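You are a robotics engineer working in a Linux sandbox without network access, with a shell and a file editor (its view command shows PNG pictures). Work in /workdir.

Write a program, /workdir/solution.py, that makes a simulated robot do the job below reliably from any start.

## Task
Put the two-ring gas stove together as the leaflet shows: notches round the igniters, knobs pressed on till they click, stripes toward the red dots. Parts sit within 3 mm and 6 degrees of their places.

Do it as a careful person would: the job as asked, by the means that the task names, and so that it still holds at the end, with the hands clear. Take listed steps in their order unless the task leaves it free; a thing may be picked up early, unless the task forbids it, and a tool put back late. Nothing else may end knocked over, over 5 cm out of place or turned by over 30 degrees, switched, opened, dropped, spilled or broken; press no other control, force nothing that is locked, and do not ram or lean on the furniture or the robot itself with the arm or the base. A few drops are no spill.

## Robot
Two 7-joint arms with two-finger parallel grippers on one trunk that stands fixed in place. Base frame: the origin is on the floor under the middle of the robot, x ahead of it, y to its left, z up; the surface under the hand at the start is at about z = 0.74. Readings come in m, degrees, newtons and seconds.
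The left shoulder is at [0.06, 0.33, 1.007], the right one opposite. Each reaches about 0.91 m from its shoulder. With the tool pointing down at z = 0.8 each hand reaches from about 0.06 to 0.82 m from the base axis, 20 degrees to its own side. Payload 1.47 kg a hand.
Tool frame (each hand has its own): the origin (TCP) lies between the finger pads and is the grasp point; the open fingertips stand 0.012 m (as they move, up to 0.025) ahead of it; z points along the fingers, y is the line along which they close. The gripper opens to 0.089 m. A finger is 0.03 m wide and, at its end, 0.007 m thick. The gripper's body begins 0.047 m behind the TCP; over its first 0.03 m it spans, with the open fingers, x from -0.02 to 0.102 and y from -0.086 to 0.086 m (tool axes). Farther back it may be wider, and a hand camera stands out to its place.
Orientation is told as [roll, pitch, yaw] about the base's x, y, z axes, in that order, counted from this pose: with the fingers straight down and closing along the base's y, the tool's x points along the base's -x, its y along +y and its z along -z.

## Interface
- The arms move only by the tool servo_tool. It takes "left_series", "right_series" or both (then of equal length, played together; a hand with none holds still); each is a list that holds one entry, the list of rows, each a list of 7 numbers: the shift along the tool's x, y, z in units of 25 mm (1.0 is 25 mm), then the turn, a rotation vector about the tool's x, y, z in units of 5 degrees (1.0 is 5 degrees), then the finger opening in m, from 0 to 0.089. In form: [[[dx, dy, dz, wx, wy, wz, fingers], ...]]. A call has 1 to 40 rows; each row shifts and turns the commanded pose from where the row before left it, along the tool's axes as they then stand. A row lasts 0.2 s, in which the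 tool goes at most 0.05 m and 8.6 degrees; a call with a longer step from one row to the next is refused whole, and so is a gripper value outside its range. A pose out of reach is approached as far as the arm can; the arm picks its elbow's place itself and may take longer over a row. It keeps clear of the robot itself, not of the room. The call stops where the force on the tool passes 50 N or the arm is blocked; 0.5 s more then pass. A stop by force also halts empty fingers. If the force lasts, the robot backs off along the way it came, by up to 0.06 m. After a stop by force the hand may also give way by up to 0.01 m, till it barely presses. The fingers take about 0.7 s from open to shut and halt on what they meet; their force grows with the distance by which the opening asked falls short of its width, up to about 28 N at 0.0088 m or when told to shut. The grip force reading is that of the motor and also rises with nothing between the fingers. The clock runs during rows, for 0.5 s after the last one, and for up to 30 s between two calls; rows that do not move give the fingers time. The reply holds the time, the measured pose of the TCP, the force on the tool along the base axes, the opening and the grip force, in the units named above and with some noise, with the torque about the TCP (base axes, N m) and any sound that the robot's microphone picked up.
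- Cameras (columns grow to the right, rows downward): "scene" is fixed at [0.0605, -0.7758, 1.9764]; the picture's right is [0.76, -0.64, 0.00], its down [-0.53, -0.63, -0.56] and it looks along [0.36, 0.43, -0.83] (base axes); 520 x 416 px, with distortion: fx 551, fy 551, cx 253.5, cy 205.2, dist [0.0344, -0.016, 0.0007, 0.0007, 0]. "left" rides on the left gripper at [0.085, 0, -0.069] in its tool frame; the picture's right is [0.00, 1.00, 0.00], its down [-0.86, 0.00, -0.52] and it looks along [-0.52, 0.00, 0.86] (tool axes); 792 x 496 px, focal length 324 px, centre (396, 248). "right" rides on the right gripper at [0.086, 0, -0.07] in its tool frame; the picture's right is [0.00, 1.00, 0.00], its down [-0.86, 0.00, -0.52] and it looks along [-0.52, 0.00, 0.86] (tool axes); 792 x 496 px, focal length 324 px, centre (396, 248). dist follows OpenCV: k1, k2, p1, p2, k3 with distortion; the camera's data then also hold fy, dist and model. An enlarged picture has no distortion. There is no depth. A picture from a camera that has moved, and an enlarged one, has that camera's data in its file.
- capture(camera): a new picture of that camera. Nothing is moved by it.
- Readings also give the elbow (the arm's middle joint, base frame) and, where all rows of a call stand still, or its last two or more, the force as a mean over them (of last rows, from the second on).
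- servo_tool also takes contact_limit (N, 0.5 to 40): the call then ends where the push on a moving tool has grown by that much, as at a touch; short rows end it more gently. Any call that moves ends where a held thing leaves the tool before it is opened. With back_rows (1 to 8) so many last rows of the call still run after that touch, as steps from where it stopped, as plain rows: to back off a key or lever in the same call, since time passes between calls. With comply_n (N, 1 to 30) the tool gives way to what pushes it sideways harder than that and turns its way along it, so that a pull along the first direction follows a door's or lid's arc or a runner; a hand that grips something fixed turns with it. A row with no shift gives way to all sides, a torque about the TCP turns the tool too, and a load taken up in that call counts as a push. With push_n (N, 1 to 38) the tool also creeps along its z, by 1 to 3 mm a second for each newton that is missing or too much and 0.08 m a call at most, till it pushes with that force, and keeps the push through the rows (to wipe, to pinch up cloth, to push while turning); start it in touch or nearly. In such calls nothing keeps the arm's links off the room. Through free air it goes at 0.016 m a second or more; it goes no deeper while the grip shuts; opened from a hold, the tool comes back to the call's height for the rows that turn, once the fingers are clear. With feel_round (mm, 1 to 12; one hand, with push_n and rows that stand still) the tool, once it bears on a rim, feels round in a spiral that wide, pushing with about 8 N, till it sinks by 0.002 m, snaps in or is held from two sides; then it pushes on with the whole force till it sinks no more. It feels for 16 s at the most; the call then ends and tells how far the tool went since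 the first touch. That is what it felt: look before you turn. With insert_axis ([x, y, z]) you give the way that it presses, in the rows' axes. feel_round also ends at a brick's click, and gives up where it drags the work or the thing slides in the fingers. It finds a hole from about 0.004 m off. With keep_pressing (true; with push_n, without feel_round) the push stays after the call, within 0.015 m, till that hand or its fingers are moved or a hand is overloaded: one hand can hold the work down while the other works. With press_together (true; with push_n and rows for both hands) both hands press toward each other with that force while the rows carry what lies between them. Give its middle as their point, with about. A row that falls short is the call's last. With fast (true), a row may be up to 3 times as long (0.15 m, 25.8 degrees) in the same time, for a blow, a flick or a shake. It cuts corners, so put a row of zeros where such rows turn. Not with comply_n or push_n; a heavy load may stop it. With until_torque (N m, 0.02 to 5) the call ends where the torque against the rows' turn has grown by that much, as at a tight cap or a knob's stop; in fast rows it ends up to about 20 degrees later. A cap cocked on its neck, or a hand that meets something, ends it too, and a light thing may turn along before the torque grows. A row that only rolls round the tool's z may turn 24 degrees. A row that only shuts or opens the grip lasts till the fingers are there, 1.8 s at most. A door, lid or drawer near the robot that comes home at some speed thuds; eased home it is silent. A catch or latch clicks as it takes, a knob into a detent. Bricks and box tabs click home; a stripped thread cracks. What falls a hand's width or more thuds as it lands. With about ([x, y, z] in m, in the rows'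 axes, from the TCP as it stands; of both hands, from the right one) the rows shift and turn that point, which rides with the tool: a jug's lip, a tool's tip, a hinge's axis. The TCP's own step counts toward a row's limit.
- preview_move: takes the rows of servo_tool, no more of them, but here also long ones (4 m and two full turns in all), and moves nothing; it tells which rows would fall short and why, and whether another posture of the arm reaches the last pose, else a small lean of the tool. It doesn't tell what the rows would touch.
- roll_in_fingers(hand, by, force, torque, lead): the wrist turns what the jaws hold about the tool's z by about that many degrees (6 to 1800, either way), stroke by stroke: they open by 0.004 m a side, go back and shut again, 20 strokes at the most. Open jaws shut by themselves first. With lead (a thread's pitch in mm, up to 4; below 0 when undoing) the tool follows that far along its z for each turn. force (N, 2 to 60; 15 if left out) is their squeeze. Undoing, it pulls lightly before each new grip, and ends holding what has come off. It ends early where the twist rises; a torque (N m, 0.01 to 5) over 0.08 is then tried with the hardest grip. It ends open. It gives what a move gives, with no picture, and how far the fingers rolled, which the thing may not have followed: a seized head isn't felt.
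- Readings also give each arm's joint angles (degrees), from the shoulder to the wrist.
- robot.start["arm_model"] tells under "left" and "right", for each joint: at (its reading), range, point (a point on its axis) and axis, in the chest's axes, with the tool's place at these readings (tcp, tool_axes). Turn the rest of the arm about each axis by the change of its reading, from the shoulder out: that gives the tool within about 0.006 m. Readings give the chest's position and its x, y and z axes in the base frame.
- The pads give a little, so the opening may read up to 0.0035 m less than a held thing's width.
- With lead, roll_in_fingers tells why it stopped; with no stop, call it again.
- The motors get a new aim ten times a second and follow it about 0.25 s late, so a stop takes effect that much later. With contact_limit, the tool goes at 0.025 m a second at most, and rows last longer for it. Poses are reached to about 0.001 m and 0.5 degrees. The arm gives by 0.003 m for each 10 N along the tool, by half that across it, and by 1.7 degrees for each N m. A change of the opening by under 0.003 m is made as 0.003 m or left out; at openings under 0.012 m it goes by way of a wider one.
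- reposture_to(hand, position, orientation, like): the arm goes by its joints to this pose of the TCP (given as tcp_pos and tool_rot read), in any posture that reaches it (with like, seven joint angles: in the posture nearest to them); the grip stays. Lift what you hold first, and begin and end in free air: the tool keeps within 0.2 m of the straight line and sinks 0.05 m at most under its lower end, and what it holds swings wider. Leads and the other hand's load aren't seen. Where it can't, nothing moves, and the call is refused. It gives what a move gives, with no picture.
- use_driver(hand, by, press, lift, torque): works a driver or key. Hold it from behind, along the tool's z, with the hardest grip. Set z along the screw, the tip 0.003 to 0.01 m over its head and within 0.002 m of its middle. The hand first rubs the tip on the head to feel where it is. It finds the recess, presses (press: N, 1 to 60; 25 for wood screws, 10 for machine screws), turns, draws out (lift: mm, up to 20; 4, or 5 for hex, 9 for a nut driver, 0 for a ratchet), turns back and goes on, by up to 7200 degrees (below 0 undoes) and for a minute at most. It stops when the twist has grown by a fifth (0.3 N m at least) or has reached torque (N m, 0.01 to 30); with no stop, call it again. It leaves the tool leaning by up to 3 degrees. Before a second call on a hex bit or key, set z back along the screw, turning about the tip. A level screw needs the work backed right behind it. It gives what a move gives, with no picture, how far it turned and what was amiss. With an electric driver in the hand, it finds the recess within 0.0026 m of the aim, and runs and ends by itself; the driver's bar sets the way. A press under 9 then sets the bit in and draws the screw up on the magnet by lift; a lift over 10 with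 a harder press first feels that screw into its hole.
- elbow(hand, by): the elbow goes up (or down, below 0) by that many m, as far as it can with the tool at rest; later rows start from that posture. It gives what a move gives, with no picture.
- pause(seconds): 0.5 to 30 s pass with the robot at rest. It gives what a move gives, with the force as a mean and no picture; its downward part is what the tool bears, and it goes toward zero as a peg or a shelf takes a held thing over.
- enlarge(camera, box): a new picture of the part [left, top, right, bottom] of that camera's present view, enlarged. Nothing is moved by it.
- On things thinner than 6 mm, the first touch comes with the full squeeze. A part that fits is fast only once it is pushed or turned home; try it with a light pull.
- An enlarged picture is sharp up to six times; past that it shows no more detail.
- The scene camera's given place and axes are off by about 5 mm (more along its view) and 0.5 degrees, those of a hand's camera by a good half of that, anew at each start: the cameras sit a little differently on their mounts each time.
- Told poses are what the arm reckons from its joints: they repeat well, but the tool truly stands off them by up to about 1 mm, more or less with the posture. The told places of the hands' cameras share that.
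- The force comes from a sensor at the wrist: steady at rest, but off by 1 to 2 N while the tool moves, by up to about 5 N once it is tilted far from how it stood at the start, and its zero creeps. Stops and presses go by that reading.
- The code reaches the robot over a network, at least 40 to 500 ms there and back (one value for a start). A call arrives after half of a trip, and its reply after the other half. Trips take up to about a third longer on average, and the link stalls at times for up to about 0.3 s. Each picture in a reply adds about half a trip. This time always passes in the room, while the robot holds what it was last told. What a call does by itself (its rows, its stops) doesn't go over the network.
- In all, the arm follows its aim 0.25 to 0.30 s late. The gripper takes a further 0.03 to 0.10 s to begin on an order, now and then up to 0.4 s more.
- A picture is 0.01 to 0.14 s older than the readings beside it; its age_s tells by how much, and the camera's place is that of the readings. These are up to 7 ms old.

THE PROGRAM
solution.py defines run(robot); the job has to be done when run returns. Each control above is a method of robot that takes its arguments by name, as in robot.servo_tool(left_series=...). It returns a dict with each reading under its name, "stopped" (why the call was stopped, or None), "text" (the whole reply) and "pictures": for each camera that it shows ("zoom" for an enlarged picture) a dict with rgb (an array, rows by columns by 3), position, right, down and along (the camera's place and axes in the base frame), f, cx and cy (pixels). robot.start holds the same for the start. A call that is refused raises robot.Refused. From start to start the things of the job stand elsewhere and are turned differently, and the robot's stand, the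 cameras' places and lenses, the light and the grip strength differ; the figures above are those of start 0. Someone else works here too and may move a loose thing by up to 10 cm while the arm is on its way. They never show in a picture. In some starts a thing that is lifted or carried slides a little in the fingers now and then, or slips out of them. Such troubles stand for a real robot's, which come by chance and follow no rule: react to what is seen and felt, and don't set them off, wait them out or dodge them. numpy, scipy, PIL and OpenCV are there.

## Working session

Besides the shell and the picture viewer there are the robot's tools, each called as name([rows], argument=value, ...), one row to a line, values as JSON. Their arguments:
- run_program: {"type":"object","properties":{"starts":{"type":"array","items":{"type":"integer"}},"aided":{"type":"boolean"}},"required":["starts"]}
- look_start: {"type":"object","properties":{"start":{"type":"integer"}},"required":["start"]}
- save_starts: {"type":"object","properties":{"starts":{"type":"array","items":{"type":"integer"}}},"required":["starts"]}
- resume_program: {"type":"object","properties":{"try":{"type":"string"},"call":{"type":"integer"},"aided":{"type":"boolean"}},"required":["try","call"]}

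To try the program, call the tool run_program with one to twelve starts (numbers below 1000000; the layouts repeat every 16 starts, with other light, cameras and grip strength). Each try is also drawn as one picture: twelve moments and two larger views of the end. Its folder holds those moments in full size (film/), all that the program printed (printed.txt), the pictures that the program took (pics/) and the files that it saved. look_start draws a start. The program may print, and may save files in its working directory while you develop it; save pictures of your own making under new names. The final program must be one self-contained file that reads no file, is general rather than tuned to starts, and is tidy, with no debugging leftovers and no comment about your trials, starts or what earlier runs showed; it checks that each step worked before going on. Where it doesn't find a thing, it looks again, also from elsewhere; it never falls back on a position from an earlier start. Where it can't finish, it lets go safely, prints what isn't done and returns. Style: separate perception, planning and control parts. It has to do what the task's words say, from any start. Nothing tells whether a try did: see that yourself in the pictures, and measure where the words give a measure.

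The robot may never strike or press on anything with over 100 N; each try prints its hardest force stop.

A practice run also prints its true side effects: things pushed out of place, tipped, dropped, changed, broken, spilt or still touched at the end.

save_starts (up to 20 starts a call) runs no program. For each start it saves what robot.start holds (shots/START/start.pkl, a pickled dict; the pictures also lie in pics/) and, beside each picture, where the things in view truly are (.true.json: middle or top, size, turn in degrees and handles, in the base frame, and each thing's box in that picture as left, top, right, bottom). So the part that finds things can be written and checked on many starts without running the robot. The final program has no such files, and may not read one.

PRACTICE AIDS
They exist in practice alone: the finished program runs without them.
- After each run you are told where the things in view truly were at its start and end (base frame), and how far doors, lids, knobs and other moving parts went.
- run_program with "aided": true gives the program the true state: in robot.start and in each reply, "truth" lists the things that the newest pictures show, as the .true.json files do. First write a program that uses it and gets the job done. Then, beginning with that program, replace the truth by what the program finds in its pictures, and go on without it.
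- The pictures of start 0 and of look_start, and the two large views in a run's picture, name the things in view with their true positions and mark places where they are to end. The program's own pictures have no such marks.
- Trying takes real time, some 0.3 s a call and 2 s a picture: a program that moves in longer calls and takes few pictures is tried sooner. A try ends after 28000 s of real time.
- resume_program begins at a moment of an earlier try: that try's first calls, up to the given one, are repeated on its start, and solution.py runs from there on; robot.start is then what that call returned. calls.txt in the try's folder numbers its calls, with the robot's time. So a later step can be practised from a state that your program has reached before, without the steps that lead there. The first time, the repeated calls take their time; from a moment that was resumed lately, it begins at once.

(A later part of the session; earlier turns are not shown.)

```bash
cd /workdir && cat src/c_perception.py
```

```text
# ======================================================================================
# Perception
# ======================================================================================

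def sampled(image, pixels):
    """The image's values at a 2-D array of pixel positions; zero outside."""
    return cv2.remap(image, pixels.astype(np.float32), None, cv2.INTER_LINEAR)


class View:
    """A picture, the pose of its camera (x right, y down, z along) and the bodies known to be in the way."""

    def __init__(self, picture, pose, blockers=()):
        self.picture, self.pose, self.blockers = picture, pose, list(blockers)
        self.rgb, self.f = picture["rgb"], picture["f"]
        self.centre = np.array([picture["cx"], picture["cy"]]) - 0.5
        self.size = np.array(self.rgb.shape[1::-1], float)
        self._spread = {}

    def placed(self, pose):
        return View(self.picture, pose, self.blockers)

    def project(self, points):
        local = (points - self.pose[:3, 3]) @ self.pose[:3, :3]
        depth = np.maximum(local[..., 2], 1e-3)
        return self.centre + self.f * local[..., :2] / depth[..., None], depth

    def on_plane(self, pixels, height):
        """Where the pixels' rays meet the level plane at that height."""
        flat = (np.asarray(pixels) - self.centre) / self.f
        rays = flat @ self.pose[:3, :2].T + self.pose[:3, 2]
        return self.pose[:3, 3] + rays * (height - self.pose[2, 3]) / np.minimum(rays[..., 2:], -1e-3)

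    def sees(self, points, margin=1.5 * MM, others=()):
        pixels, depth = self.project(points)
        border = (margin * self.f / depth)[:, None]
        seen = ((pixels > border) & (pixels < self.size - 1 - border)).all(1)
        for body in (*self.blockers, *others):
            back = inverse(body.pose)
            skin = margin if body in self.blockers else -0.25 * MM
            seen &= ~body.shape.hides(carried(back, points), carried(back, self.pose[:3, 3]), skin)
        return seen

    def faces(self, poses):
        """Whether a round thing at each pose is seen other than edge-on, when it would match any straight edge."""
        rays = poses[..., :3, 3] - self.pose[:3, 3]
        return np.abs((rays * poses[..., :3, 2]).sum(-1)) > 0.3 * np.linalg.norm(rays, axis=-1)

    def colours(self, points):
        return sampled(self.rgb, self.project(points)[0][None])[0].astype(float)

    @cached_property
    def white(self):
        return np.percentile(self.rgb[::4, ::4].mean(2), 80)

    @cached_property
    def edges(self):
        """Thin edges as 2-vectors with twice the gradient's angle; a distinct edge has length 1."""
        image = cv2.GaussianBlur(np.sqrt(self.rgb.astype(np.float32) + 6), (0, 0), 1.0)
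        gradient = cv2.Scharr(image, -1, 1, 0) + 1j * cv2.Scharr(image, -1, 0, 1)
        doubled = (gradient ** 2).sum(2)
        strength, angle = np.abs(doubled), np.angle(doubled) / 2
        across = np.dstack([np.cos(angle), np.sin(angle)])
        grid = np.dstack(np.meshgrid(*(np.arange(n, dtype=np.float32) for n in self.size)))
        ahead, behind, *flanks = (sampled(strength, grid + across * step) for step in (1, -1, 3, -3))
        sharpness = np.maximum(np.sqrt(strength) - np.sqrt(np.minimum(*flanks)), 0) ** 2
        faint = 6 * np.median(strength[strength > 0]) + 4
        thin = np.exp(2j * angle) * ((strength >= ahead) & (strength > behind)) * sharpness / (sharpness + faint)
        return np.dstack([thin.real, thin.imag]).astype(np.float32)

    def spread_edges(self, blur):
        """The edges, spread by about that many pixels."""
        sigma = 2 ** (max(0, round(2 * math.log2(blur))) / 2)
        if sigma not in self._spread:
            shrink = max(1, int(sigma / 2))
            small = cv2.resize(self.edges, None, fx=1 / shrink, fy=1 / shrink, interpolation=cv2.INTER_AREA)
            small = cv2.GaussianBlur(small, (0, 0), sigma / shrink) * (sigma * math.sqrt(2 * math.pi))
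            small /= (1 + np.linalg.norm(small, axis=2, keepdims=True) ** 4) ** 0.25
            self._spread[sigma] = cv2.resize(small, None, fx=shrink, fy=shrink, interpolation=cv2.INTER_LINEAR)
        return self._spread[sigma]

    def agreement(self, poses, points, tangents, blur):
        """For each pose, how well the edge points lie on edges of the picture: from about 0 to 1."""
        local = (inverse(self.pose) @ poses).astype(np.float32)
        rotation = local[:, :3, :3].transpose(0, 2, 1)
        places, ways = points.astype(np.float32) @ rotation + local[:, None, :3, 3], tangents.astype(np.float32) @ rotation
        depth = np.maximum(places[..., 2:], 1e-3)
        flat = places[..., :2] / depth
        u, v = np.moveaxis(ways[..., :2] - flat * ways[..., 2:], -1, 0)
        found = sampled(self.spread_edges(blur * self.f / float(depth.mean())), flat * self.f + self.centre)
        length = np.hypot(u, v) + 1e-6
        return -((found[..., 0] * (u * u - v * v) + found[..., 1] * 2 * u * v) / length).sum(1) / length.sum(1)


@dataclass(frozen=True)
class Doubt:
    """How far off a pose may be, in the body's own axes: sideways, up, in tilt and in yaw."""
    side: float
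    up: float
    tilt: float
    yaw: float

    def sigmas(self):
        return np.array([self.side, self.side, self.up, self.tilt, self.tilt, self.yaw]) + 1e-7


def varied(body, changes):
    """The body's pose with each change (shift, then rotation vector) made about its middle."""
    steps = np.tile(np.eye(4), (len(changes), 1, 1))
    steps[:, :3, :3] = Rotation.from_rotvec(changes[:, 3:], degrees=True).as_matrix()
    steps[:, :3, 3] = changes[:, :3] + body.shape.middle - steps[:, :3, :3] @ body.shape.middle
    return body.pose @ steps


class Matcher:
    """Scores poses near a body's by the edges that the views can see of it there."""

    def __init__(self, body, views, others=(), which=None):
        shape, self.sights = body.shape, []
        wanted = np.ones(len(shape.points), bool) if which is None else which
        for view in views:
            seen = wanted & view.sees(carried(body.pose, shape.points), others=(body, *others))
            if seen.sum() > max(7, 0.12 * wanted.sum()):
                self.sights.append((view, shape.points[seen], shape.tangents[seen]))
        self.shown = sum(len(points) for _, points, _ in self.sights)

    def __call__(self, poses, blur):
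        return sum((view.agreement(poses, points, tangents, blur) * len(points) / self.shown
                    for view, points, tangents in self.sights), np.zeros(len(poses)))


FINE = 0.35 * MM


def fitted(body, views, doubt, others=(), which=None, samples=120):
    """The pose near the body's at which its edges match the views best, and that match.
    The search is the cross-entropy method, from coarse to fine."""
    random, sigmas = np.random.default_rng(0), doubt.sigmas()
    mean, scatter = np.zeros(6), np.eye(6)
    reach = sigmas * np.array([1, 1, 1, *[math.radians(body.shape.radius)] * 3])
    coarse = max(0.45 * reach.max(), 2 * FINE)
    for blur in [*np.geomspace(coarse, FINE, 2 + int(math.log2(coarse / FINE))), FINE]:
        matcher = Matcher(Body(body.shape, varied(body, mean[None] * sigmas)[0]), views, others, which)
        scatter += np.diag(np.minimum(0.6 * blur / reach, 0.7) ** 2)
        for _ in range(4):
            tries = np.vstack([mean, random.multivariate_normal(mean, scatter, samples, method="cholesky")])
            scores = matcher(varied(body, tries * sigmas), blur) - 0.004 * (tries ** 2).sum(1)
            best = tries[np.argsort(-scores)[:samples // 7]]
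            scatter = 0.3 * scatter + 0.7 * (best - mean).T @ (best - mean) / len(best)
            mean = best.mean(0)
    pose = varied(body, mean[None] * sigmas)
    return pose[0], float(matcher(pose, FINE)[0])


# ---- the stove, and the cameras' places on their mounts

def red_dots(view):
    """Middles, in pixels, of the small solid red spots in a picture."""
    rgb = view.rgb.astype(np.float32)
    redness = (rgb[..., 0] - rgb[..., 1]) / (rgb[..., 0] + rgb[..., 1] + 20)
    red = (redness > 0.2) & (rgb[..., 2] > 0.72 * rgb[..., 1])
    _, _, boxes, middles = cv2.connectedComponentsWithStats(red.astype(np.uint8))
    dots = []
    for (x, y, width, height, area), middle in zip(boxes[1:], middles[1:]):
        patch = redness[max(y - 3, 0):y + height + 3, max(x - 3, 0):x + width + 3]
        if 8 < area < 900 and area > 0.5 * width * height and patch.shape == (height + 6, width + 6):
            ground = np.median(np.r_[patch[0], patch[-1], patch[:, 0], patch[:, -1]])
            cover = np.clip(((patch - ground) / (np.percentile(patch, 95) - ground + 1e-6) - 0.2) / 0.6, 0, 1)
            moments = cv2.moments(cover)
            if ground < 0.12 and moments["m00"] > 0:
                dots.append((x - 3 + moments["m10"] / moments["m00"], y - 3 + moments["m01"] / moments["m00"]))
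    return np.array(dots).reshape(-1, 2)


def find_stove(views):
    """The stove's pose, from a pair of red dots round which its outline shows; None if there is none."""
    best, best_score = None, 0.3
    for view in views:
        eye = view.pose[:3, 3]
        for pair in itertools.permutations(view.on_plane(red_dots(view), eye[2] - 1), 2):
            large, small = eye + (pair - eye) * math.dist(*DOTS) / max(math.dist(*pair), MM)
            if abs(large[2] - STOVE_HEIGHT * MM - ROUGH_TABLE_HEIGHT) < 0.06:
                pose = level((large + small) / 2, bearing(large - small) - 90)
                score = Matcher(Body(STOVE, pose), [view])(pose[None], 2 * MM)[0]
                if score > best_score:
                    best, best_score = pose, score
    return best


def calibrated(views, mount, stove):
    """The camera's true place on the hand and the stove's pose, from views of the red dots.
    Also the mean miss that is left."""
    sightings = []
    for view in views:
        found = red_dots(view)
        for dot, expected in zip(DOTS, view.project(carried(stove, DOTS))[0]):
            gaps = np.linalg.norm(found - expected, axis=1)
            if len(found) and gaps.min() < 30:
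                sightings.append((view, dot, found[gaps.argmin()]))

    def changed(values):
        shift = frame(values[:3] * MM, Rotation.from_rotvec(values[3:6], degrees=True).as_matrix())
        return shift, stove @ level(values[6:9] * MM, values[9])

    def misses(values):
        shift, pose = changed(values)
        gaps = []
        for view, dot, seen in sightings:
            pixel, depth = view.placed(view.pose @ shift).project(carried(pose, dot))
            gaps.extend((pixel - seen) * depth / view.f / MM)
        return np.r_[np.array(gaps) / 0.35, values[:3] / 2.5, values[3:6] / 0.25, values[6:] / 20]

    values = least_squares(misses, np.zeros(10), loss="soft_l1", f_scale=2).x
    shift, pose = changed(values)
    miss = 0.35 * MM * misses(values)[:-10].std() if len(sightings) >= 8 else np.inf
    return mount @ shift, pose, miss


# ---- what else is on and by the table

class TableMap:
    """The table seen from above, put together from several views: where bare wood shows, and how light it is."""

    CELL = 3 * MM

    def __init__(self, views, height):
        self.height = height
        self.xs, self.ys = np.arange(0.1, 1.3, self.CELL), np.arange(-0.9, 0.9, self.CELL)
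        self.grid = np.dstack(np.meshgrid(self.xs, self.ys, height + BOARD_HEIGHT / 2, indexing="ij"))
        woods, lights = [], []
        for view in views:
            rgb = cv2.GaussianBlur(view.rgb.astype(np.float32), (0, 0), 1)
            warmth = (rgb[..., 0] - rgb[..., 2]) / (rgb[..., 0] + rgb[..., 2] + 10)
            wood = np.clip((warmth - np.percentile(warmth, 98) + 0.3) / 0.18, 0, 1).astype(np.float32)
            light = rgb.mean(2) / np.median(rgb.mean(2)[wood > 0.9])
            pixels = view.project(self.grid)[0]
            seen = view.sees(self.grid.reshape(-1, 3), 4 * MM).reshape(pixels.shape[:2])
            woods.append(np.where(seen, sampled(wood, pixels), -1))
            lights.append(np.where(seen, sampled(light, pixels), -1))
        self.wood, self.light = np.max(woods, 0), np.max(lights, 0)
        _, patches, sizes, _ = cv2.connectedComponentsWithStats((self.wood > 0.8).astype(np.uint8))
        top = patches == 1 + sizes[1:, cv2.CC_STAT_AREA].argmax()
        rows, columns = (np.flatnonzero(top.sum(axis) * self.CELL > 0.2) for axis in (1, 0))
        self.front, self.sides = self.xs[rows[0]], self.ys[columns[[0, -1]]]

    def _best_match(self, pattern, yaws, taken):
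        """Level pose at which a pattern of wood (+) and not wood (-) fits best, off the bodies taken."""
        steps = np.arange(-90, 91) * self.CELL / MM
        x, y = np.meshgrid(steps, steps, indexing="ij")
        wood = np.where(self.wood < 0, 0, self.wood - 0.5).astype(np.float32)
        free = np.all([body.distance(self.grid) > 0.03 for body in taken], 0)
        free &= (self.ys > self.sides[0] + 0.1) & (self.ys < self.sides[1] - 0.1) & (self.xs > self.front + 0.1)[:, None]
        best, best_score = None, 0.2
        for yaw in yaws:
            cos, sin = math.cos(math.radians(yaw)), math.sin(math.radians(yaw))
            kernel = pattern(cos * x + sin * y, cos * y - sin * x).astype(np.float32)
            scores = cv2.filter2D(wood, -1, kernel * 2 / np.abs(kernel).sum(), borderType=cv2.BORDER_CONSTANT) * free
            row, column = np.unravel_index(scores.argmax(), scores.shape)
            if scores[row, column] > best_score:
                best, best_score = level((self.xs[row], self.ys[column], self.height), yaw), scores[row, column]
        return best

    def _find(self, shape, pattern, yaws, taken):
        pose = self._best_match(pattern, yaws, taken)
        if pose is None:
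            return []
        return [Body(shape, self._best_match(pattern, yaw_of(pose) + np.arange(-3, 3.1, 0.5), taken))]

    def furnishings(self, stove):
        """The drying boards and the leaflet."""
        def edge(outside):
            return np.clip(outside / 2, -1, 1) * (np.abs(outside) < 9)

        def board(x, y):
            return edge(np.maximum(np.abs(x) - 165, np.abs(y) - 122.5))

        def leaflet_foot(x, y):
            return edge(-x) * (np.abs(y) < 210) + 2 * edge((np.abs(y) - 210) / 2) * (np.abs(x - 15) < 15)

        found = []
        for _ in range(2):
            found += self._find(BOARD, board, np.arange(-90, 90, 4), [stove, *found])
        return found + self._find(LEAFLET, leaflet_foot, np.arange(-40, 41, 4), [stove, *found])

    def walls(self):
        """A wall at each side of the table beyond which it is light, as a wall is and the floor isn't."""
        found = []
        for side, outward in zip(self.sides, (-1, 1)):
            beyond = self.light[:, np.abs(self.ys - side - 0.045 * outward) < 0.03]
            if (beyond > 0).any() and np.median(beyond[beyond > 0]) > 0.6:
                found.append(Body(WALL, level((0, side, 0), 90 * outward)))
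        return found
< truncated lines 293-353 >
...e), np.zeros(count), np.zeros(count)
        showing = ~shape.hides(shape.points, carried(inverse(posture), (0, 0, 1)), -0.25 * MM)
        edges = thinned(np.flatnonzero(showing & (~shape.is_mark | shows_by_marks(kind, posture))), 36)
        for view, sight in zip(views, sights):
            seen = sight[view.faces(poses[sight])]
            view_counts[seen] += 1
            for some in (seen[first:first + 4000] for first in range(0, len(seen), 4000)):
                scores[some] += view.agreement(poses[some], shape.points[edges], shape.tangents[edges], blur)
        scores /= view_counts + 0.2
        better = scores > best_scores
        best_scores[better], best_poses[better] = scores[better], poses[better]
    highest = cv2.dilate(best_scores.reshape(spots.shape[:2]), np.ones((7, 7))).ravel()
    peaks = np.flatnonzero((best_scores == highest) & (best_scores > 0.17))
    return best_poses[peaks[np.argsort(-best_scores[peaks])]]


def stripe_shows(pose, views):
    """How much lighter the knob's bar is along its stripe than along its other end."""
    stripe = np.c_[np.linspace(5, 13, 9), np.zeros(9), np.full(9, 26)] * MM
    both = carried(pose, np.vstack([stripe, stripe * (-1, 1, 1)]))
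    greys = [view.colours(both).mean(1).reshape(2, -1).mean(1) for view in views if view.sees(both).all()]
    return sum(marked - plain for marked, plain in greys)


def best_yaws(kind, pose, views, others, count):
    """The pose, turned about its axis in the ways in which the part's marks show best."""
    turned = np.array([pose @ turn("z", yaw) for yaw in np.arange(0, kind.period, 3)])
    blur = max(0.7 * MM, 0.03 * kind.shape.radius)
    scores = np.concatenate([Matcher(Body(kind.shape, group[2]), views, others, kind.shape.is_mark)(group, blur)
                             for group in turned.reshape(-1, 5, 4, 4)])
    peaks = np.flatnonzero((scores >= np.roll(scores, 1)) & (scores >= np.roll(scores, -1)))
    return turned[peaks[np.argsort(-scores[peaks])][:count]]


def measured(kind, pose, views, doubt, others=()):
    """A part's pose, from a guess with that doubt, and how well it matches the views (about 1 if well)."""
    shape, starts = kind.shape, [pose]
    if shows_by_marks(kind, pose):
        doubt = replace(doubt, yaw=min(doubt.yaw, 20))
    elif doubt.yaw > 20 and kind.period:
        pose = fitted(Body(shape, pose), views, replace(doubt, yaw=0), others, ~shape.is_mark)[0]
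        starts = best_yaws(kind, pose, views, others, 3 if kind is KNOB else 1)
        doubt = replace(doubt, yaw=6) if kind is KNOB else Doubt(min(doubt.side, 2 * MM), doubt.up, doubt.tilt / 2, 3)
    doubt = doubt if kind.period else replace(doubt, yaw=0)
    pose, score = max((fitted(Body(shape, start), views, doubt, others) for start in starts), key=lambda fit: fit[1])
    if kind is KNOB and stripe_shows(pose, views) < 0:
        pose, score = fitted(Body(shape, pose @ turn("z", 180)), views, Doubt(MM, MM, 2, 2), others)
    return pose, score / kind.usual_match


@dataclass(frozen=True, eq=False)
class Sighting:
    """A pose in which a part may lie, how well it matches, and that weighed by how much of the part shows."""
    kind: Kind
    pose: np.ndarray
    quality: float
    weight: float


def sightings(kind, views, spots, lies, fixed, count, last_seen=()):
    """Where a part may be, off the fixed bodies, with the weightiest first. It is looked for where it was
    last seen, and in each of its lies at that many of the spots."""
    def is_possible(pose):
        return (not collides(kind, pose, fixed)
                and any(has_finish(kind, pose, view) for view in nearest_views(views, kind, pose)))

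    guesses, found, stove = list(last_seen), [], next(body for body in fixed if body.shape is STOVE)
    for tilts in lies:
        guesses += itertools.islice(filter(is_possible, likely_poses(kind, views, spots, tilts, stove)), count)
    standing = [body for body in fixed if body.shape not in (TABLE, BOARD)]
    for guess in guesses:
        pose = measured(kind, guess, nearest_views(views, kind, guess), Doubt(3 * MM, 3 * MM, 8, 180), standing)[0]
        matcher = Matcher(Body(kind.shape, pose), nearest_views(views, kind, pose), standing)
        quality = matcher(pose[None], FINE)[0] / kind.usual_match
        if quality > 0.55 and not collides(kind, pose, fixed):
            found.append(Sighting(kind, pose, quality, (quality - 0.5) * matcher.shown / len(kind.shape.points)))
    return sorted(found, key=lambda sighting: -sighting.weight)


def find_parts(parts, views, spots, fixed):
    """The poses of those of the parts that are found lying about flat, at the spots or where they last were."""
    options, found = [], {}
    for kind in dict.fromkeys(part.kind for part in parts):
        poses = [part.pose for part in parts if part.kind is kind]
        options += sightings(kind, views, spots, [FLAT], fixed, len(poses) + 6, [p for p in poses if p is not None])
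    for sighting in sorted(options, key=lambda sighting: -sighting.quality):
        wanted = [part for part in parts if part.kind is sighting.kind and part not in found]
        taken = [Body(part.kind.shape, pose) for part, pose in found.items()]
        if wanted and sighting.quality > 0.6 and not collides(sighting.kind, sighting.pose, taken):
            nearest = min(wanted, key=lambda part: 1 if part.pose is None else apart(part.pose, sighting.pose))
            found[nearest] = sighting.pose
    return found


def nearest_views(views, kind, pose):
    """The three nearest of the views that face a part at that pose and show its middle."""
    middle = carried(pose, kind.shape.middle) + circle(0.012, 8)
    showing = [view for view in views if view.faces(pose) and view.sees(middle).all()]
    return sorted(showing, key=lambda view: apart(view.pose, pose))[:3]


def collides(kind, pose, bodies):
    """Whether a part there would be well inside one of the bodies, or in the place of its like."""
    shape, pose = kind.shape, raised(pose, 3 * MM)
    rounds, filling = carried(pose, shape.points[~shape.is_mark]), carried(pose, shape.filling)
    upper = rounds[rounds[:, 2] >= np.median(rounds[:, 2])]
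    near = [body for body in bodies if body.distance(carried(pose, shape.middle)) < shape.radius]
    return (any((body.distance(upper) < 0).mean() > 0.3 for body in near)
            or any(body.shape is shape and apart(pose, body.pose) < 0.02 for body in near)
            or sum((body.distance(filling) < 0).mean() for body in near if len(body.shape.tubes)) > 0.2)


# ---- what is known

@dataclass(eq=False)
class Part:
    """One of the parts, the burner that it is for, where it last was, and how the work on it has gone.
    It is located while it is known to lie there."""
    kind: Kind
    burner: str
    pose: np.ndarray = None
    located: bool = False
    done: bool = False
    tries: int = 0
    vain_searches: int = 0
    grips_tried: list = field(default_factory=list)

    def __str__(self):
        return self.kind.name if self.burner in self.kind.name else f"{self.kind.name} of the {self.burner} burner"

    @property
    def body(self):
        return Body(self.kind.shape, self.pose)


class Scene:
    """The stove, what stands round it, and the parts in the leaflet's order."""

    def __init__(self):
        self.stove = self.table_map = self.table = None
        self.furnishings, self.walls = [], []
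        steps = [dict.fromkeys(BURNER_Y, DISH), HEADS, RINGS, LIDS, dict.fromkeys(BURNER_Y, SUPPORT),
                 dict.fromkeys(BURNER_Y, KNOB)]
        self.parts = [Part(kind, burner) for step in steps for burner, kind in step.items()]

    def to_do(self):
        return [part for part in self.parts if not part.done]

    def map_table(self, stove, views):
        """Take the stove's pose, which the parts on it share, and find what stands round it."""
        for part in self.parts:
            if part.pose is not None and part.pose[2, 3] > self.stove[2, 3] - 0.01:
                part.pose = stove @ inverse(self.stove) @ part.pose
        self.stove, self.table_map = stove, TableMap(views, stove[2, 3] - STOVE_HEIGHT * MM)
        self.table = Body(TABLE, level((self.table_map.front, 0, self.table_map.height)))
        self.furnishings, self.walls = self.table_map.furnishings(Body(STOVE, stove)), self.table_map.walls()

    def find_loose_parts(self, views):
        """Find the parts that aren't in place yet. Of two alike, each burner gets the one on its side."""
        loose = self.to_do()
        fixed = self.bodies(*loose)
        found = find_parts(loose, views, self.spots(fixed), fixed)
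        for part in loose:
            part.pose, part.located = found.get(part, part.pose), part in found
        for a, b in itertools.combinations([part for part in loose if part.located], 2):
            if a.kind is b.kind and (a.pose - b.pose)[:2, 3] @ (self.place(a) - self.place(b))[:2, 3] < 0:
                a.pose, b.pose = b.pose, a.pose

    def refresh(self, view):
        """Check the loose parts that a view shows, and look nearby for any that has gone."""
        gone = [part for part in self.to_do() if part.located and nearest_views([view], part.kind, part.pose)
                and measured(part.kind, part.pose, [view], Doubt(2 * MM, 3 * MM, 5, 10))[1] < 0.75]
        for part in list(gone):
            fixed = self.bodies(*gone)
            found = find_parts([part], [view], self.spots(fixed, part.pose), fixed)
            if found:
                part.pose = found[part]
                gone.remove(part)

    def look_for(self, part, views, around=None, reach=0.0):
        """Sightings of a part that may lie any way up, on anything: round a pose, or anywhere.
        Only the weightiest one at each place is kept."""
        kind, fixed, kept = part.kind, self.bodies(part), []
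        hints = [] if around is None else [around]
        if hints and OVERTURNED in kind.lies:
            hints.append(around @ frame((0, 0, kind.shape.tubes[0, 3])) @ turn("x", 180))
        for sighting in sightings(kind, views, self.spots(fixed, around, reach), kind.lies, fixed, 6, hints):
            if all(apart(sighting.pose, other.pose) > 0.025 for other in kept):
                kept.append(sighting)
        return kept

    def confirms(self, view, part, place, tolerance):
        """Whether a close view shows the part at that place; if so, its pose is taken from the view."""
        others = self.near(Body(part.kind.shape, place), part)
        pose, match = measured(part.kind, place, [view], Doubt(tolerance / 3, 0.7 * MM, 0.5, 1.5), others)
        turned = wrapped(yaw_of(pose) - yaw_of(place), part.kind.period) if part.kind.period else 0
        if match < 0.65 or np.abs(pose - place)[:3, 3].max() > tolerance or abs(turned) > 4.5:
            return False
        part.pose = pose
        return True

    def settled(self, kind, pose):
        """The pose, made level and put on the ground if it is nearly so, and lifted out of the ground."""
        height = self.ground(pose[:3, 3])
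        if tilt_of(pose) < 3.5 and abs(pose[2, 3] - height) < 2.5 * MM:
            return level((*pose[:2, 3], (2 * height + pose[2, 3]) / 3), yaw_of(pose))
        points = carried(pose, kind.shape.points)
        depth = (self.ground(points) - points[:, 2]).max()
        return raised(pose, depth / 2) if tilt_of(pose) > TIPPED and 0 < depth < 4 * MM else pose

    def place(self, part):
        """Where a part belongs: a head's notch to the front, a stripe to the back, prongs on the diagonals."""
        yaw = 180 if part.kind in HEADS.values() else 45 if part.kind is SUPPORT else 0
        return self.fitting(part).pose @ level((0, 0, part.kind.seat), yaw)

    def fitting(self, part):
        return self.stem(part.burner) if part.kind is KNOB else self.seat(part.burner)

    def guide(self, part):
        """The part that centres this one in its place; None if the stove's own fitting does."""
        below = {RINGS[part.burner]: HEADS[part.burner], LIDS[part.burner]: RINGS[part.burner], SUPPORT: DISH}
        return next((other for other in self.parts
                     if other.kind is below.get(part.kind) and other.burner == part.burner), None)

    def sighted_place(self, part, place, look, held):
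        """A part's place, corrected by where a view (look gives one of a body) shows what will centre it there."""
        guide = self.guide(part)
        body, height = (guide.body, guide.kind.seat) if guide else (self.fitting(part), 0.0)
        body = Body(body.shape, level((*body.pose[:2, 3], self.stove[2, 3] + height), yaw_of(body.pose)))
        pose, match = fitted(body, [look(body)], Doubt(2 * MM, 0.7 * MM, 0, 0), self.near(body, part) + [held])
        if match < 0.35:
            doubtful = guide or part
            doubtful.done = doubtful.located = False
            raise Setback("its place doesn't show where it was")
        return level(pose[:3, 3] + (0, 0, part.kind.seat - height), yaw_of(place))

    def seat(self, burner):
        return Body(SEATS[burner], self.stove @ frame((SEAT_X * MM, BURNER_Y[burner] * MM, 0)))

    def stem(self, burner):
        return Body(STEM, self.stove @ frame((STEM_X * MM, BURNER_Y[burner] * MM, 0)))

    def fixtures(self):
        if self.stove is None:
            return []
        fittings = [fitting(burner) for fitting in (self.seat, self.stem) for burner in BURNER_Y]
        return [self.table, Body(STOVE, self.stove), *fittings, *self.furnishings, *self.walls]

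    def bodies(self, *without):
        return self.fixtures() + [part.body for part in self.parts if part.located and part not in without]

    def near(self, body, *without):
        """The parts and fittings that may hide some of a body."""
        return [other for other in self.bodies(*without) if len(other.shape.tubes)
                and other.shape is not body.shape and apart(other.pose, body.pose) < 0.12]

    def ground(self, points):
        """The height of the table, board or stove top under each point."""
        return self.relief([body for body in self.fixtures() if body.shape in (BOARD, STOVE)], points)

    def relief(self, bodies, points):
        """The height of the table, or of the bodies on it, at each point."""
        tops = [body.top(points) for body in bodies if body.shape not in (LEAFLET, WALL)]
        return np.maximum(np.max(tops, 0), self.table_map.height)

    def spots(self, bodies, around=None, reach=0.14):
        """A grid of points on top of the bodies: all over the table, or round a pose."""
        low, high = np.array([(self.table_map.front, self.table_map.sides[0]), (1.05, self.table_map.sides[1])])
        if around is not None:
            low, high = around[:2, 3] - reach, around[:2, 3] + reach
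        xs, ys = (np.arange(first, last, SPOT_SPACING) for first, last in zip(low, high))
        grid = np.dstack(np.meshgrid(xs, ys, 0.0, indexing="ij"))
        grid[..., 2] = self.relief(bodies, grid)
        return grid
```

```bash
cd /workdir && sed -n 288,358p src/c_perception.py
```

```text
        for side, outward in zip(self.sides, (-1, 1)):
            beyond = self.light[:, np.abs(self.ys - side - 0.045 * outward) < 0.03]
            if (beyond > 0).any() and np.median(beyond[beyond > 0]) > 0.6:
                found.append(Body(WALL, level((0, side, 0), 90 * outward)))
        return found


# ---- the parts

SPOT_SPACING = 3 * MM


def has_finish(kind, pose, view):
    """Whether the part shows a colour that its material can have, highlights included."""
    inner, outer, low, high = kind.shape.tubes[0, :4]
    if 60 < tilt_of(pose) < 120:
        face = carried(pose, circle(outer, 32) + (0, 0, (low + high) / 2))
    else:
        face = carried(pose, circle((inner + 3 * outer) / 4, 32) + (0, 0, high if tilt_of(pose) < 90 else low))
    face = face[view.sees(face, others=(Body(kind.shape, pose),))]
    if len(face) < 8:
        return False
    red, green, blue = np.median(view.colours(face), 0) / view.white
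    light, warmth = (red + green + blue) / 3, (red - blue) / (red + blue + 0.06)
    finish = kind.finish if tilt_of(pose) < 120 else "plain"
    return {"metal": abs(warmth) < 0.15 and light > 0.33, "brass": warmth > 0.17 or (warmth > 0 and light > 0.9),
            "enamel": light < 0.72, "plain": abs(warmth) < 0.2 and light < 1.15}[finish]


def shows_by_marks(kind, pose):
    """Of a knob that has fallen over, the circles alone show too little."""
    return kind is KNOB and tilt_of(pose) > TIPPED


def postures(kind, tilts):
    """Poses with the part's middle at the origin, leaning by each of the tilts toward all sides."""
    for tilt in tilts:
        for side in np.linspace(0, 360, max(1, round(18 * math.sin(math.radians(tilt)))), endpoint=False):
            leaning = turn("z", side) @ turn("y", tilt)
            for yaw in range(0, 180, 45 if shows_by_marks(kind, leaning) else 180):
                yield leaning @ turn("z", yaw) @ frame(-kind.shape.middle)


def thinned(things, count):
    return things[np.linspace(0, len(things) - 1, count).astype(int)]


def resting_on(spots, posture, shape):
    """The poses in which a shape in that posture comes to rest over each of the spots."""
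    relief, heights = spots[..., 2].astype(np.float32), np.zeros(spots.shape[:2])
    for x, y, z in carried(posture, thinned(shape.probes, 48)):
        shift = np.float32([[1, 0, -y / SPOT_SPACING], [0, 1, -x / SPOT_SPACING]])
        heights = np.maximum(heights, cv2.warpAffine(relief, shift, relief.shape[::-1], flags=cv2.INTER_NEAREST) - z)
    poses = np.tile(posture, (relief.size, 1, 1))
    poses[:, :3, 3] += np.c_[spots.reshape(-1, 3)[:, :2], heights.ravel()]
    return poses


def likely_poses(kind, views, spots, tilts, stove):
    """The poses, resting on the spots (a grid of points), in which the part's edges show best; best first."""
    shape, count = kind.shape, spots[..., 0].size
    blur = max(1.8 * MM, 0.05 * shape.radius if max(tilts) else 0)
    sights = [np.flatnonzero(view.sees(spots.reshape(-1, 3) + shape.middle, 4 * MM, [stove])) for view in views]
    best_scores, best_poses = np.zeros(count), np.zeros((count, 4, 4))
    for posture in postures(kind, tilts):
        poses, scores, view_counts = resting_on(spots, posture, shape), np.zeros(count), np.zeros(count)
        showing = ~shape.hides(shape.points, carried(inverse(posture), (0, 0, 1)), -0.25 * MM)
        edges = thinned(np.flatnonzero(showing & (~shape.is_mark | shows_by_marks(kind, posture))), 36)
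        for view, sight in zip(views, sights):
            seen = sight[view.faces(poses[sight])]
            view_counts[seen] += 1
```

```bash
cd /workdir && cat src/d_planning.py
```

```text
# ======================================================================================
# Planning
# ======================================================================================

class ArmBuild:
    """An arm's kinematics. Its plain posture has the elbow up (the third joint at zero) and the wrist well bent."""

    FREE_JOINTS = [0, 1, 3, 4, 5, 6]

    def __init__(self, start, side):
        model = start["arm_model"][side]
        chest = frame(start["chest position"], np.array(start["chest axes"]).T)
        self.points, self.axes = carried(chest, model["point"]), np.array(model["axis"]) @ chest[:3, :3].T
        self.axes /= np.linalg.norm(self.axes, axis=1, keepdims=True)
        self.tool = chest @ frame(model["tcp"], Rotation.from_matrix(np.array(model["tool_axes"]).T).as_matrix())
        self.readings, self.ranges = np.array(model["at"]), np.array(model["range"])
        self.outward = 1 if side == "left" else -1
        self.shoulder = self.points[1]
        self.stretch = math.dist(self.points[3], self.shoulder) + math.dist(self.points[5], self.points[3]) - 8 * MM
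        wrist = carried(inverse(self.tool), self.points[5])
        self.hand_length, self.wrist_offset = -wrist[2], math.hypot(*wrist[:2])

    def _to_wrist(self, pose):
        return pose[:3, 3] - self.hand_length * pose[:3, 2] - self.shoulder

    def reserve(self, pose):
        """How much farther the arm could stretch at this tool pose."""
        wrist = self._to_wrist(pose)
        along = wrist @ pose[:3, 2]
        across = math.sqrt(max(wrist @ wrist - along ** 2, 0)) - self.wrist_offset
        return self.stretch - math.hypot(along, across)

    def spin(self, pose):
        """The tool's yaw against the arm's direction: 180 with the camera on the far side, where the
        last joint is mid-range; 0 and 360 lie beyond that joint's ends."""
        return (yaw_of(pose @ FINGERS_DOWN) - bearing(self._to_wrist(pose))) % 360

    def bearing_of(self, point):
        return bearing(np.asarray(point) - self.shoulder)

    def forward(self, joints):
        """The tool's pose, and each joint's point and axis, at these joint angles."""
        turns = Rotation.from_rotvec(self.axes * (joints - self.readings)[:, None], degrees=True).as_matrix()
        motion, points, axes = np.eye(4), [], []
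        for point, axis, rotation in zip(self.points, self.axes, turns):
            points.append(carried(motion, point))
            axes.append(motion[:3, :3] @ axis)
            motion = motion @ frame(point - rotation @ point, rotation)
        return motion @ self.tool, np.array(points), np.array(axes)

    def joints_for(self, pose):
        """The joint angles of the plain posture for a tool pose; None where it has none."""
        if self.reserve(pose) < 5 * MM:
            return None
        first = bearing(self._to_wrist(pose)) * np.sign(self.axes[0, 2])
        last = (180 - self.spin(pose)) * np.sign(self.axes[6] @ self.tool[:3, 2])
        joints = np.array([first, 10, 0, 100, 0, 60, last], float)
        for _ in range(30):
            tool, points, axes = self.forward(joints)
            miss = np.r_[pose[:3, 3] - tool[:3, 3], Rotation.from_matrix(pose[:3, :3] @ tool[:3, :3].T).as_rotvec()]
            if np.abs(miss).max() < 1e-4:
                joints[6] = wrapped(joints[6])
                room = np.minimum(joints - self.ranges[:, 0], self.ranges[:, 1] - joints)
                is_plain = abs(joints[4]) < 130 and joints[5] > 12 + abs(joints[4]) / 5
                return joints if is_plain and room.min() > 8 else None
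            jacobian = np.c_[np.cross(axes, tool[:3, 3] - points), axes][self.FREE_JOINTS].T
            step = np.degrees(np.linalg.solve(jacobian.T @ jacobian + 1e-6 * np.eye(6), jacobian.T @ miss))
            joints[self.FREE_JOINTS] += step * min(1, 25 / np.abs(step).max())
        return None


def between(start, goal, step, step_turn):
    """Poses on the straight way to the goal."""
    way, rotation = goal[:3, 3] - start[:3, 3], rotation_between(start, goal)
    count = max(1, math.ceil(max(np.linalg.norm(way) / step, np.linalg.norm(rotation) / step_turn)))
    return [frame(start[:3, 3] + way * t, start[:3, :3] @ Rotation.from_rotvec(rotation * t, degrees=True).as_matrix())
            for t in np.arange(1, count + 1) / count]


def gap(body, obstacles, enough=0.03):
    """The least distance from a body to the obstacles, up to what is enough."""
    probes, middle, least = carried(body.pose, body.shape.probes), carried(body.pose, body.shape.middle), enough
    for other in obstacles:
        if other.distance(middle) < body.shape.radius + least:
            least = min(least, other.distance(probes).min(), body.distance(carried(other.pose, other.shape.probes)).min())
    return least


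def hand_at(tool, width):
    return Body(hand_shape(round(width, 3)), tool)


def room(tool, width, obstacles, load=None):
    """The gap round the hand at a tool pose, and round the load (a body in the tool's frame) that it holds."""
    moving = [hand_at(tool, width)] + ([Body(load.shape, tool @ load.pose)] if load else [])
    return min(gap(body, obstacles) for body in moving)


# ---- ways through the air

TRAVEL_HEIGHTS, TRAVEL_ROOM, TRAVEL_SAG, ELBOW_RADIUS = (0.87, 0.91, 0.96), 0.015, 0.04, 0.15


def home_pose(build):
    return tool_pose((0.33, 0.36 * build.outward, 1.06), 180, 15)


def aloft(build, pose, height):
    """A pose at that height over this one, drawn in as far as the arm needs."""
    inward = (build.shoulder - pose[:3, 3]) * (1, 1, 0) / math.dist(build.shoulder[:2], pose[:2, 3])
    options = (moved(raised(pose, max(0, height - pose[2, 3])), inward * by) for by in (0, 0.03, 0.06, 0.1))
    return next((option for option in options if build.joints_for(option) is not None), pose)


def route(build, joints, start, goal, width, obstacles, load):
    """The poses through which an arm that moves by its joints gets to the goal without touching anything."""
    if build.joints_for(goal) is None:
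        raise Setback("a pose is out of reach")
    walls = [body for body in obstacles if body.shape is WALL]

    def is_clear(first, last):
        if last is None:
            return False
        steps = [build.forward(angles) for angles in np.linspace(first, last, 6 + int(np.abs(last - first).max() / 6))]
        rooms, heights = zip(*((room(tool, width, obstacles, load), tool[2, 3]) for tool, _, _ in steps))
        elbows = [wall.distance(points[3]) - ELBOW_RADIUS for _, points, _ in steps for wall in walls]
        return (min(rooms) > min(TRAVEL_ROOM, rooms[0] - 2 * MM, rooms[-1] - 2 * MM)
                and min(heights) > min(heights[0], heights[-1]) - TRAVEL_SAG
                and min(elbows, default=0) >= min([0, *elbows[:len(walls)]]))

    def ways():
        """Direct first, then ever higher; a load is kept as low as can be."""
        yield [goal]
        for height in TRAVEL_HEIGHTS if load else TRAVEL_HEIGHTS[-1:]:
            up, over = aloft(build, start, height), aloft(build, goal, height)
            yield from ([over, goal], [up, goal], [up, over, goal])
        yield [up, tool_pose((0.45, (start[1, 3] + goal[1, 3]) / 2, 1.03), 180, 10), over, goal]

    for poses in ways():
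        postures = [np.array(joints)] + [build.joints_for(pose) for pose in poses]
        if all(is_clear(first, last) for first, last in zip(postures, postures[1:])):
            return poses
    raise Setback("there is no clear way for the arm")


# ---- where to look from

def looking_at(point, mount, yaw, pitch, distance, above=12.0):
    """Tool pose whose camera sees the point that many degrees above its axis, clear of the fingers."""
    camera = tool_pose((0, 0, 0), yaw, pitch) @ mount @ turn("x", above)
    return tool_pose(point - carried(camera, (0, 0, distance)), yaw, pitch)


def survey_poses(build, mount, round_number):
    """High poses from which a camera sees its half of the table; each round, from slightly other places."""
    shift = (0.04 * (round_number % 2), -0.05 * (round_number % 3), 0)
    aims = [(0.45, 0.4, 29), (0.78, 0.4, 38), (0.76, 0.12, 38), (0.47, 0.12, 27)]
    poses = [looking_at(np.add((x, y, ROUGH_TABLE_HEIGHT), shift) * (1, build.outward, 1), mount, 180, pitch, 0.43)
             for x, y, pitch in aims]
    return [pose for pose in poses if build.joints_for(pose) is not None]


def calibration_poses(build, lens, stove, obstacles, count=6):
    """Tool poses, turned as differently as the arm allows, from which both red dots are seen."""
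    def is_good(pose):
        view = View(lens.picture, pose @ lens.pose, [Body(Shape(boxes=finger_boxes(OPEN)), pose)])
        return (build.joints_for(pose) is not None and view.sees(carried(stove, DOTS), 0.012).all()
                and room(pose, OPEN, obstacles) > 0.025)

    options = list(filter(is_good, (looking_at(stove[:3, 3], lens.pose, build.bearing_of(stove[:3, 3]) + spin, pitch, 0.24)
                                    for spin in range(100, 261, 20) for pitch in range(-12, 37, 8))))
    chosen = options[:1]
    while 0 < len(chosen) < count:
        chosen.append(max(options, key=lambda pose: min(np.linalg.norm(rotation_between(pose, c)) for c in chosen)))
    return sorted(chosen, key=build.spin)


def poses_round(build, lens, point, obstacles, count=3):
    """Tool poses from which the camera looks down on a point from sides as different as the arm allows."""
    def is_good(pose):
        screens = [body for body in obstacles if body.shape in (STOVE, LEAFLET)]
        return (build.joints_for(pose) is not None and room(pose, OPEN, obstacles) > 0.025
                and lens.placed(pose @ mount).sees(point + circle(5 * MM, 4) + (0, 0, 8 * MM), others=screens).all())

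    mount = lens.pose
    options = list(filter(is_good, (looking_at(point, mount, build.bearing_of(point) + spin, pitch, 0.26)
                                    for spin in range(100, 261, 40) for pitch in range(-2, 59, 12))))
    spreads = {chosen: min(apart(options[a] @ mount, options[b] @ mount) for a, b in itertools.combinations(chosen, 2))
               for chosen in itertools.combinations(range(len(options)), count)}
    return [options[index] for index in max(spreads, key=spreads.get, default=())]


def look_pose(build, mount, point, width, obstacles, variant=0):
    """A pose for a close look down on a point; each variant turns the camera another way."""
    spins = np.roll([180, 140, 220, 100, 260], -variant)
    for distance, spin, pitch in itertools.product((0.25, 0.31), spins, (20, 10, 30, 0, 40)):
        pose = looking_at(point, mount, build.bearing_of(point) + spin, pitch, distance)
        if build.joints_for(pose) is not None and room(pose, width, obstacles) > 0.02:
            return pose
    return None


# ---- grips

@dataclass(frozen=True, eq=False)
class Grip:
    """The tool's pose in a part's frame, the width of what the jaws close on, and their opening before."""
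    tool: np.ndarray
    width: float
    opening: float
    cost: float


def grips_at(spots, width, opening, heights, pitches, slide=0.0, cost=0.0):
    """Grips at spots (x, y, the tool's yaw), with the fingers' lowest corner at each height; all in mm.
    A pitched finger takes a round wall up to slide off its middle, toward its low corner."""
    grips = []
    for (x, y, yaw), height, pitch in itertools.product(spots, heights, pitches):
        off_middle = min(slide, 0.45 * abs(pitch))
        touch = np.array([x, y, height + (15 - off_middle) * math.sin(math.radians(abs(pitch)))]) * MM
        tool = tool_pose(touch, yaw, pitch) @ frame((np.sign(pitch) * off_middle * MM, 0, -finger_tip(width * MM)))
        grips.append(Grip(tool, width * MM, opening * MM, cost + abs(pitch) / 12 + abs(height - heights[0]) / 2))
    return grips


@lru_cache
def grips_for(kind):
    """A dish is taken by its rim, a support by a prong, a knob by its bar, and all else round the outside."""
    def round_about(radius, step, yaws):
        return [(radius * math.cos(math.radians(angle)), radius * math.sin(math.radians(angle)), angle + yaw)
                for angle in range(0, 360, step) for yaw in yaws]

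    def up_to(limit):
        return range(-limit, limit + 1, 8)

    if kind is DISH:
        return grips_at(round_about(55.9, 15, (90, -90)), 4.2, 20, [4.5], up_to(16))
    if kind is SUPPORT:
        return grips_at(round_about(48, 90, (0, 180)), 4, 24, [31], up_to(32))
    width, all_round = 2 * kind.shape.tubes[0, 1] / MM, round_about(0, 10, (0,))
    if kind is KNOB:
        return (grips_at(round_about(0, 180, (0,)), 11, 24, [14.5, 17], up_to(24))
                + grips_at(all_round, width, width + 12, [4, 6], up_to(24), 10, cost=5))
    heights = [1.8, 3] if kind in LIDS.values() else [2.8, 5]
    return (grips_at(all_round, width, width + 14, heights, up_to(40), 12)
            + grips_at(all_round, width, width + 7, heights[:1], up_to(16), 12, cost=2))


def grips_across(kind, pitch, spare, along=0.0, off_middle=0.0, cost=0.0):
    """Grips across a part's round wall at that pitch to its axis, shifted along the axis or off the middle
    of the fingers; all in mm. There are none for a part that is wider than the jaws."""
    _, radius, low, high = kind.shape.tubes[0, :4]
    width, opening, touch = 2 * radius, 2 * radius + spare * MM, (0, 0, (low + high) / 2 + along * MM)
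    return [Grip(tool_pose(touch, yaw, pitch) @ frame((off_middle * MM, 0, depth * MM - finger_tip(width))),
                 width, opening, cost + (5 - depth) / 2)
            for yaw in range(0, 360, 10) for depth in (-1, 1.6, 5) if opening < OPEN]


@lru_cache
def turning_grips(kind):
    """Grips from the side or from below, which leave a part's top free for the other hand."""
    return [grip for pitch in range(60, 301, 8) for spare, cost in ((14, 0), (7, 2))
            for grip in grips_across(kind, pitch, spare, along=-8 * abs(math.sin(math.radians(pitch))),
                                     cost=cost + abs(pitch - 180) / 60)]


@lru_cache
def freeing_grips(kind):
    """Grips from all sides and with the corners of the fingers, to get a part out of a tight spot."""
    return [grip for pitch in range(0, 360, 10) for off_middle in (-11, 0, 11)
            for grip in grips_across(kind, pitch, 7, off_middle=off_middle, cost=abs(off_middle) / 11)]


# ---- picking and placing

STAND_OFF, RELEASE = 0.07, 0.012


def backed_off(tool, by=STAND_OFF):
    return tool @ frame((0, 0, -by))


def strain(build, tool):
    """How awkward a tool pose is for the arm; infinite out of reach."""
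    reserve = build.reserve(tool)
    if reserve < 10 * MM or tilt_of(tool @ FINGERS_DOWN) > 60:
        return math.inf
    return tilt_of(tool @ FINGERS_DOWN) / 20 + ((build.spin(tool) - 180) / 110) ** 2 + max(0, 0.035 - reserve) / 0.012


def crowding(build, tool, widths, obstacles):
    """What it costs to have things close to the hand as it works at a pose; infinite if it can't."""
    if any(build.joints_for(pose) is None for pose in (tool, backed_off(tool), raised(tool, STAND_OFF))):
        return math.inf
    least, least_above = (min(room(pose, width, obstacles) for width in widths) for pose in (tool, raised(tool, 4 * MM)))
    return max(0, 5.5 - least_above / MM) + 3 * max(0, 1.5 - least / MM) if least > 0 else math.inf


def cheapest(options, further_cost):
    """The option (cost, thing) with about the least sum of its cost and its further cost, as (sum, thing).
    The longer the search lasts, the less it asks for."""
    best = (math.inf, None)
    for count, (cost, thing) in enumerate(sorted(options, key=lambda option: option[0])):
        if cost + 0.02 * count >= best[0]:
            break
        best = min(best, (cost + further_cost(thing), thing), key=lambda option: option[0])
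    return best


def alike(kind, pose):
    """The poses in which a part looks the same as in this one."""
    return [pose @ turn("z", yaw) for yaw in range(0, 360, kind.period or 15)]


def hover_pose(build, tool, width, load, obstacles):
    """A pose above and beside the placing pose from which the camera sees past the load, with a clear
    way across; None if there is none."""
    camera_side = tool[:3, 0] * (1, 1, 0) / np.linalg.norm(tool[:2, 0])
    aside = -camera_side * (load.shape.tubes[:, 1].max() + 0.02)
    for height in (0.025, 0.035, 0.045, 0.06, 0.075):
        way = [moved(raised(tool, height), aside * share) for share in (1, 0.66, 0.33, 0)]
        if build.joints_for(way[0]) is not None and min(room(pose, width, obstacles, load) for pose in way) > 7 * MM:
            return way[0]
    return None


def plan_placing(build, load, width, places, obstacles):
    """The best of the places for a load (a body in the tool's frame), as (cost, place)."""
    def further_cost(place):
        tool = place @ inverse(load.pose)
        cost = crowding(build, tool, (width, width + RELEASE), obstacles)
        return cost if cost < math.inf and hover_pose(build, tool, width, load, obstacles) is not None else math.inf

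    return cheapest([(strain(build, place @ inverse(load.pose)), place) for place in places], further_cost)


def plan_grip(build, part, grips, places, obstacles, shunned):
    """The best of the grips with which an arm can take a part and, if there are places, bring it to one of them,
    as (cost, grip). Tool poses like the shunned ones cost more."""
    def first_cost(grip):
        tool = part.pose @ grip.tool
        repeats = sum(is_near(tool, pose, 0.025, 25) for pose in shunned)
        return grip.cost + strain(build, tool) + least_placing[grip] + repeats ** 2

    def further_cost(grip):
        cost = crowding(build, part.pose @ grip.tool, (grip.width, grip.opening), obstacles)
        if cost < math.inf and places:
            load = Body(part.kind.shape, inverse(grip.tool))
            cost += plan_placing(build, load, grip.width, places, obstacles)[0] - least_placing[grip]
        return cost

    grips = [grip for grip in grips if strain(build, part.pose @ grip.tool) < math.inf]
    least_placing = {grip: min((strain(build, place @ grip.tool) for place in places), default=0) for grip in grips}
    return cheapest([(first_cost(grip), grip) for grip in grips], further_cost)


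def free_places(build, scene, part, lie=np.eye(4)):
    """The part, tilted like that pose and turned every way, on a level spot that has room for it and for
    an arm's hand, near the middle of what both arms reach."""
    radius = part.kind.shape.tubes[:, 1].max()
    spots = scene.spots(scene.fixtures())[::4, ::4].reshape(-1, 3)
    under, beside = (scene.ground(spots[:, None] + circle(ring, 16)) - spots[:, 2:] for ring in (radius + 0.015, 0.11))
    usable = (under == 0).all(1) & (beside < 0.02).all(1) & (spots[:, 0] > scene.table_map.front + radius + 0.02)
    usable &= np.linalg.norm(spots[:, :2] - build.shoulder[:2], axis=1) < 0.66
    standing = [body for body in scene.bodies(part) if len(body.shape.tubes) or body.shape in (LEAFLET, WALL)]
    space = np.min([body.distance(spots + (0, 0, 5 * MM)) for body in standing], 0) - radius
    merit = np.minimum(space, 0.04) - 0.1 * np.linalg.norm(spots[:, :2] - (0.55, 0), axis=1)
    lie = frame((0, 0, max(0, -(part.kind.shape.points @ lie[2, :3]).min())), lie[:3, :3])
    return [level(spots[np.where(usable, merit, -np.inf).argmax()], yaw) @ lie for yaw in range(0, 360, 30)]


# ---- handing over

def meeting_cost(build, tool, widths, obstacles):
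    """What it costs to have things close to the hand where it meets the other one; infinite if it can't."""
    if any(build.joints_for(pose) is None for pose in (tool, backed_off(tool))):
        return math.inf
    least = min(room(tool, width, obstacles) for width in widths)
    return max(0, 6 - least / MM) + abs(build.joints_for(tool)[6]) / 100 if least > MM else math.inf


def plan_taking(build, kind, pose, obstacles):
    """The best grip with which an arm can take a part that is held out at that pose, as (cost, grip)."""
    straight = [grip for grip in grips_for(kind) if tilt_of(grip.tool @ FINGERS_DOWN) < 1]
    return cheapest([(grip.cost, grip) for grip in straight],
                    lambda grip: meeting_cost(build, pose @ grip.tool, (grip.width, grip.opening), obstacles))


def plan_offering(giver, taker, kind, load, width, obstacles):
    """The best tool pose at which one arm holds out its load with the top toward the other, as (cost, pose)."""
    def further_cost(tool):
        if room(tool, width, obstacles, load) < 0.025 or meeting_cost(giver, tool, [width], []) == math.inf:
            return math.inf
        hands = [hand_at(tool, width), hand_at(tool, width + RELEASE)]
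        return plan_taking(taker, kind, tool @ load.pose, obstacles + hands)[0]

    options = []
    for height, lean, spin in itertools.product((0.92, 0.96, 1.0), (90, 60), range(15, 360, 30)):
        tool = frame((0.56, 0, height)) @ turn("x", lean * giver.outward) @ turn("z", spin) @ inverse(load.pose)
        joints = giver.joints_for(tool)
        if joints is not None:
            options.append((50 * (height - 0.92) + (abs(joints[4]) + abs(joints[6])) / 100, tool))
    return cheapest(options, further_cost)
```

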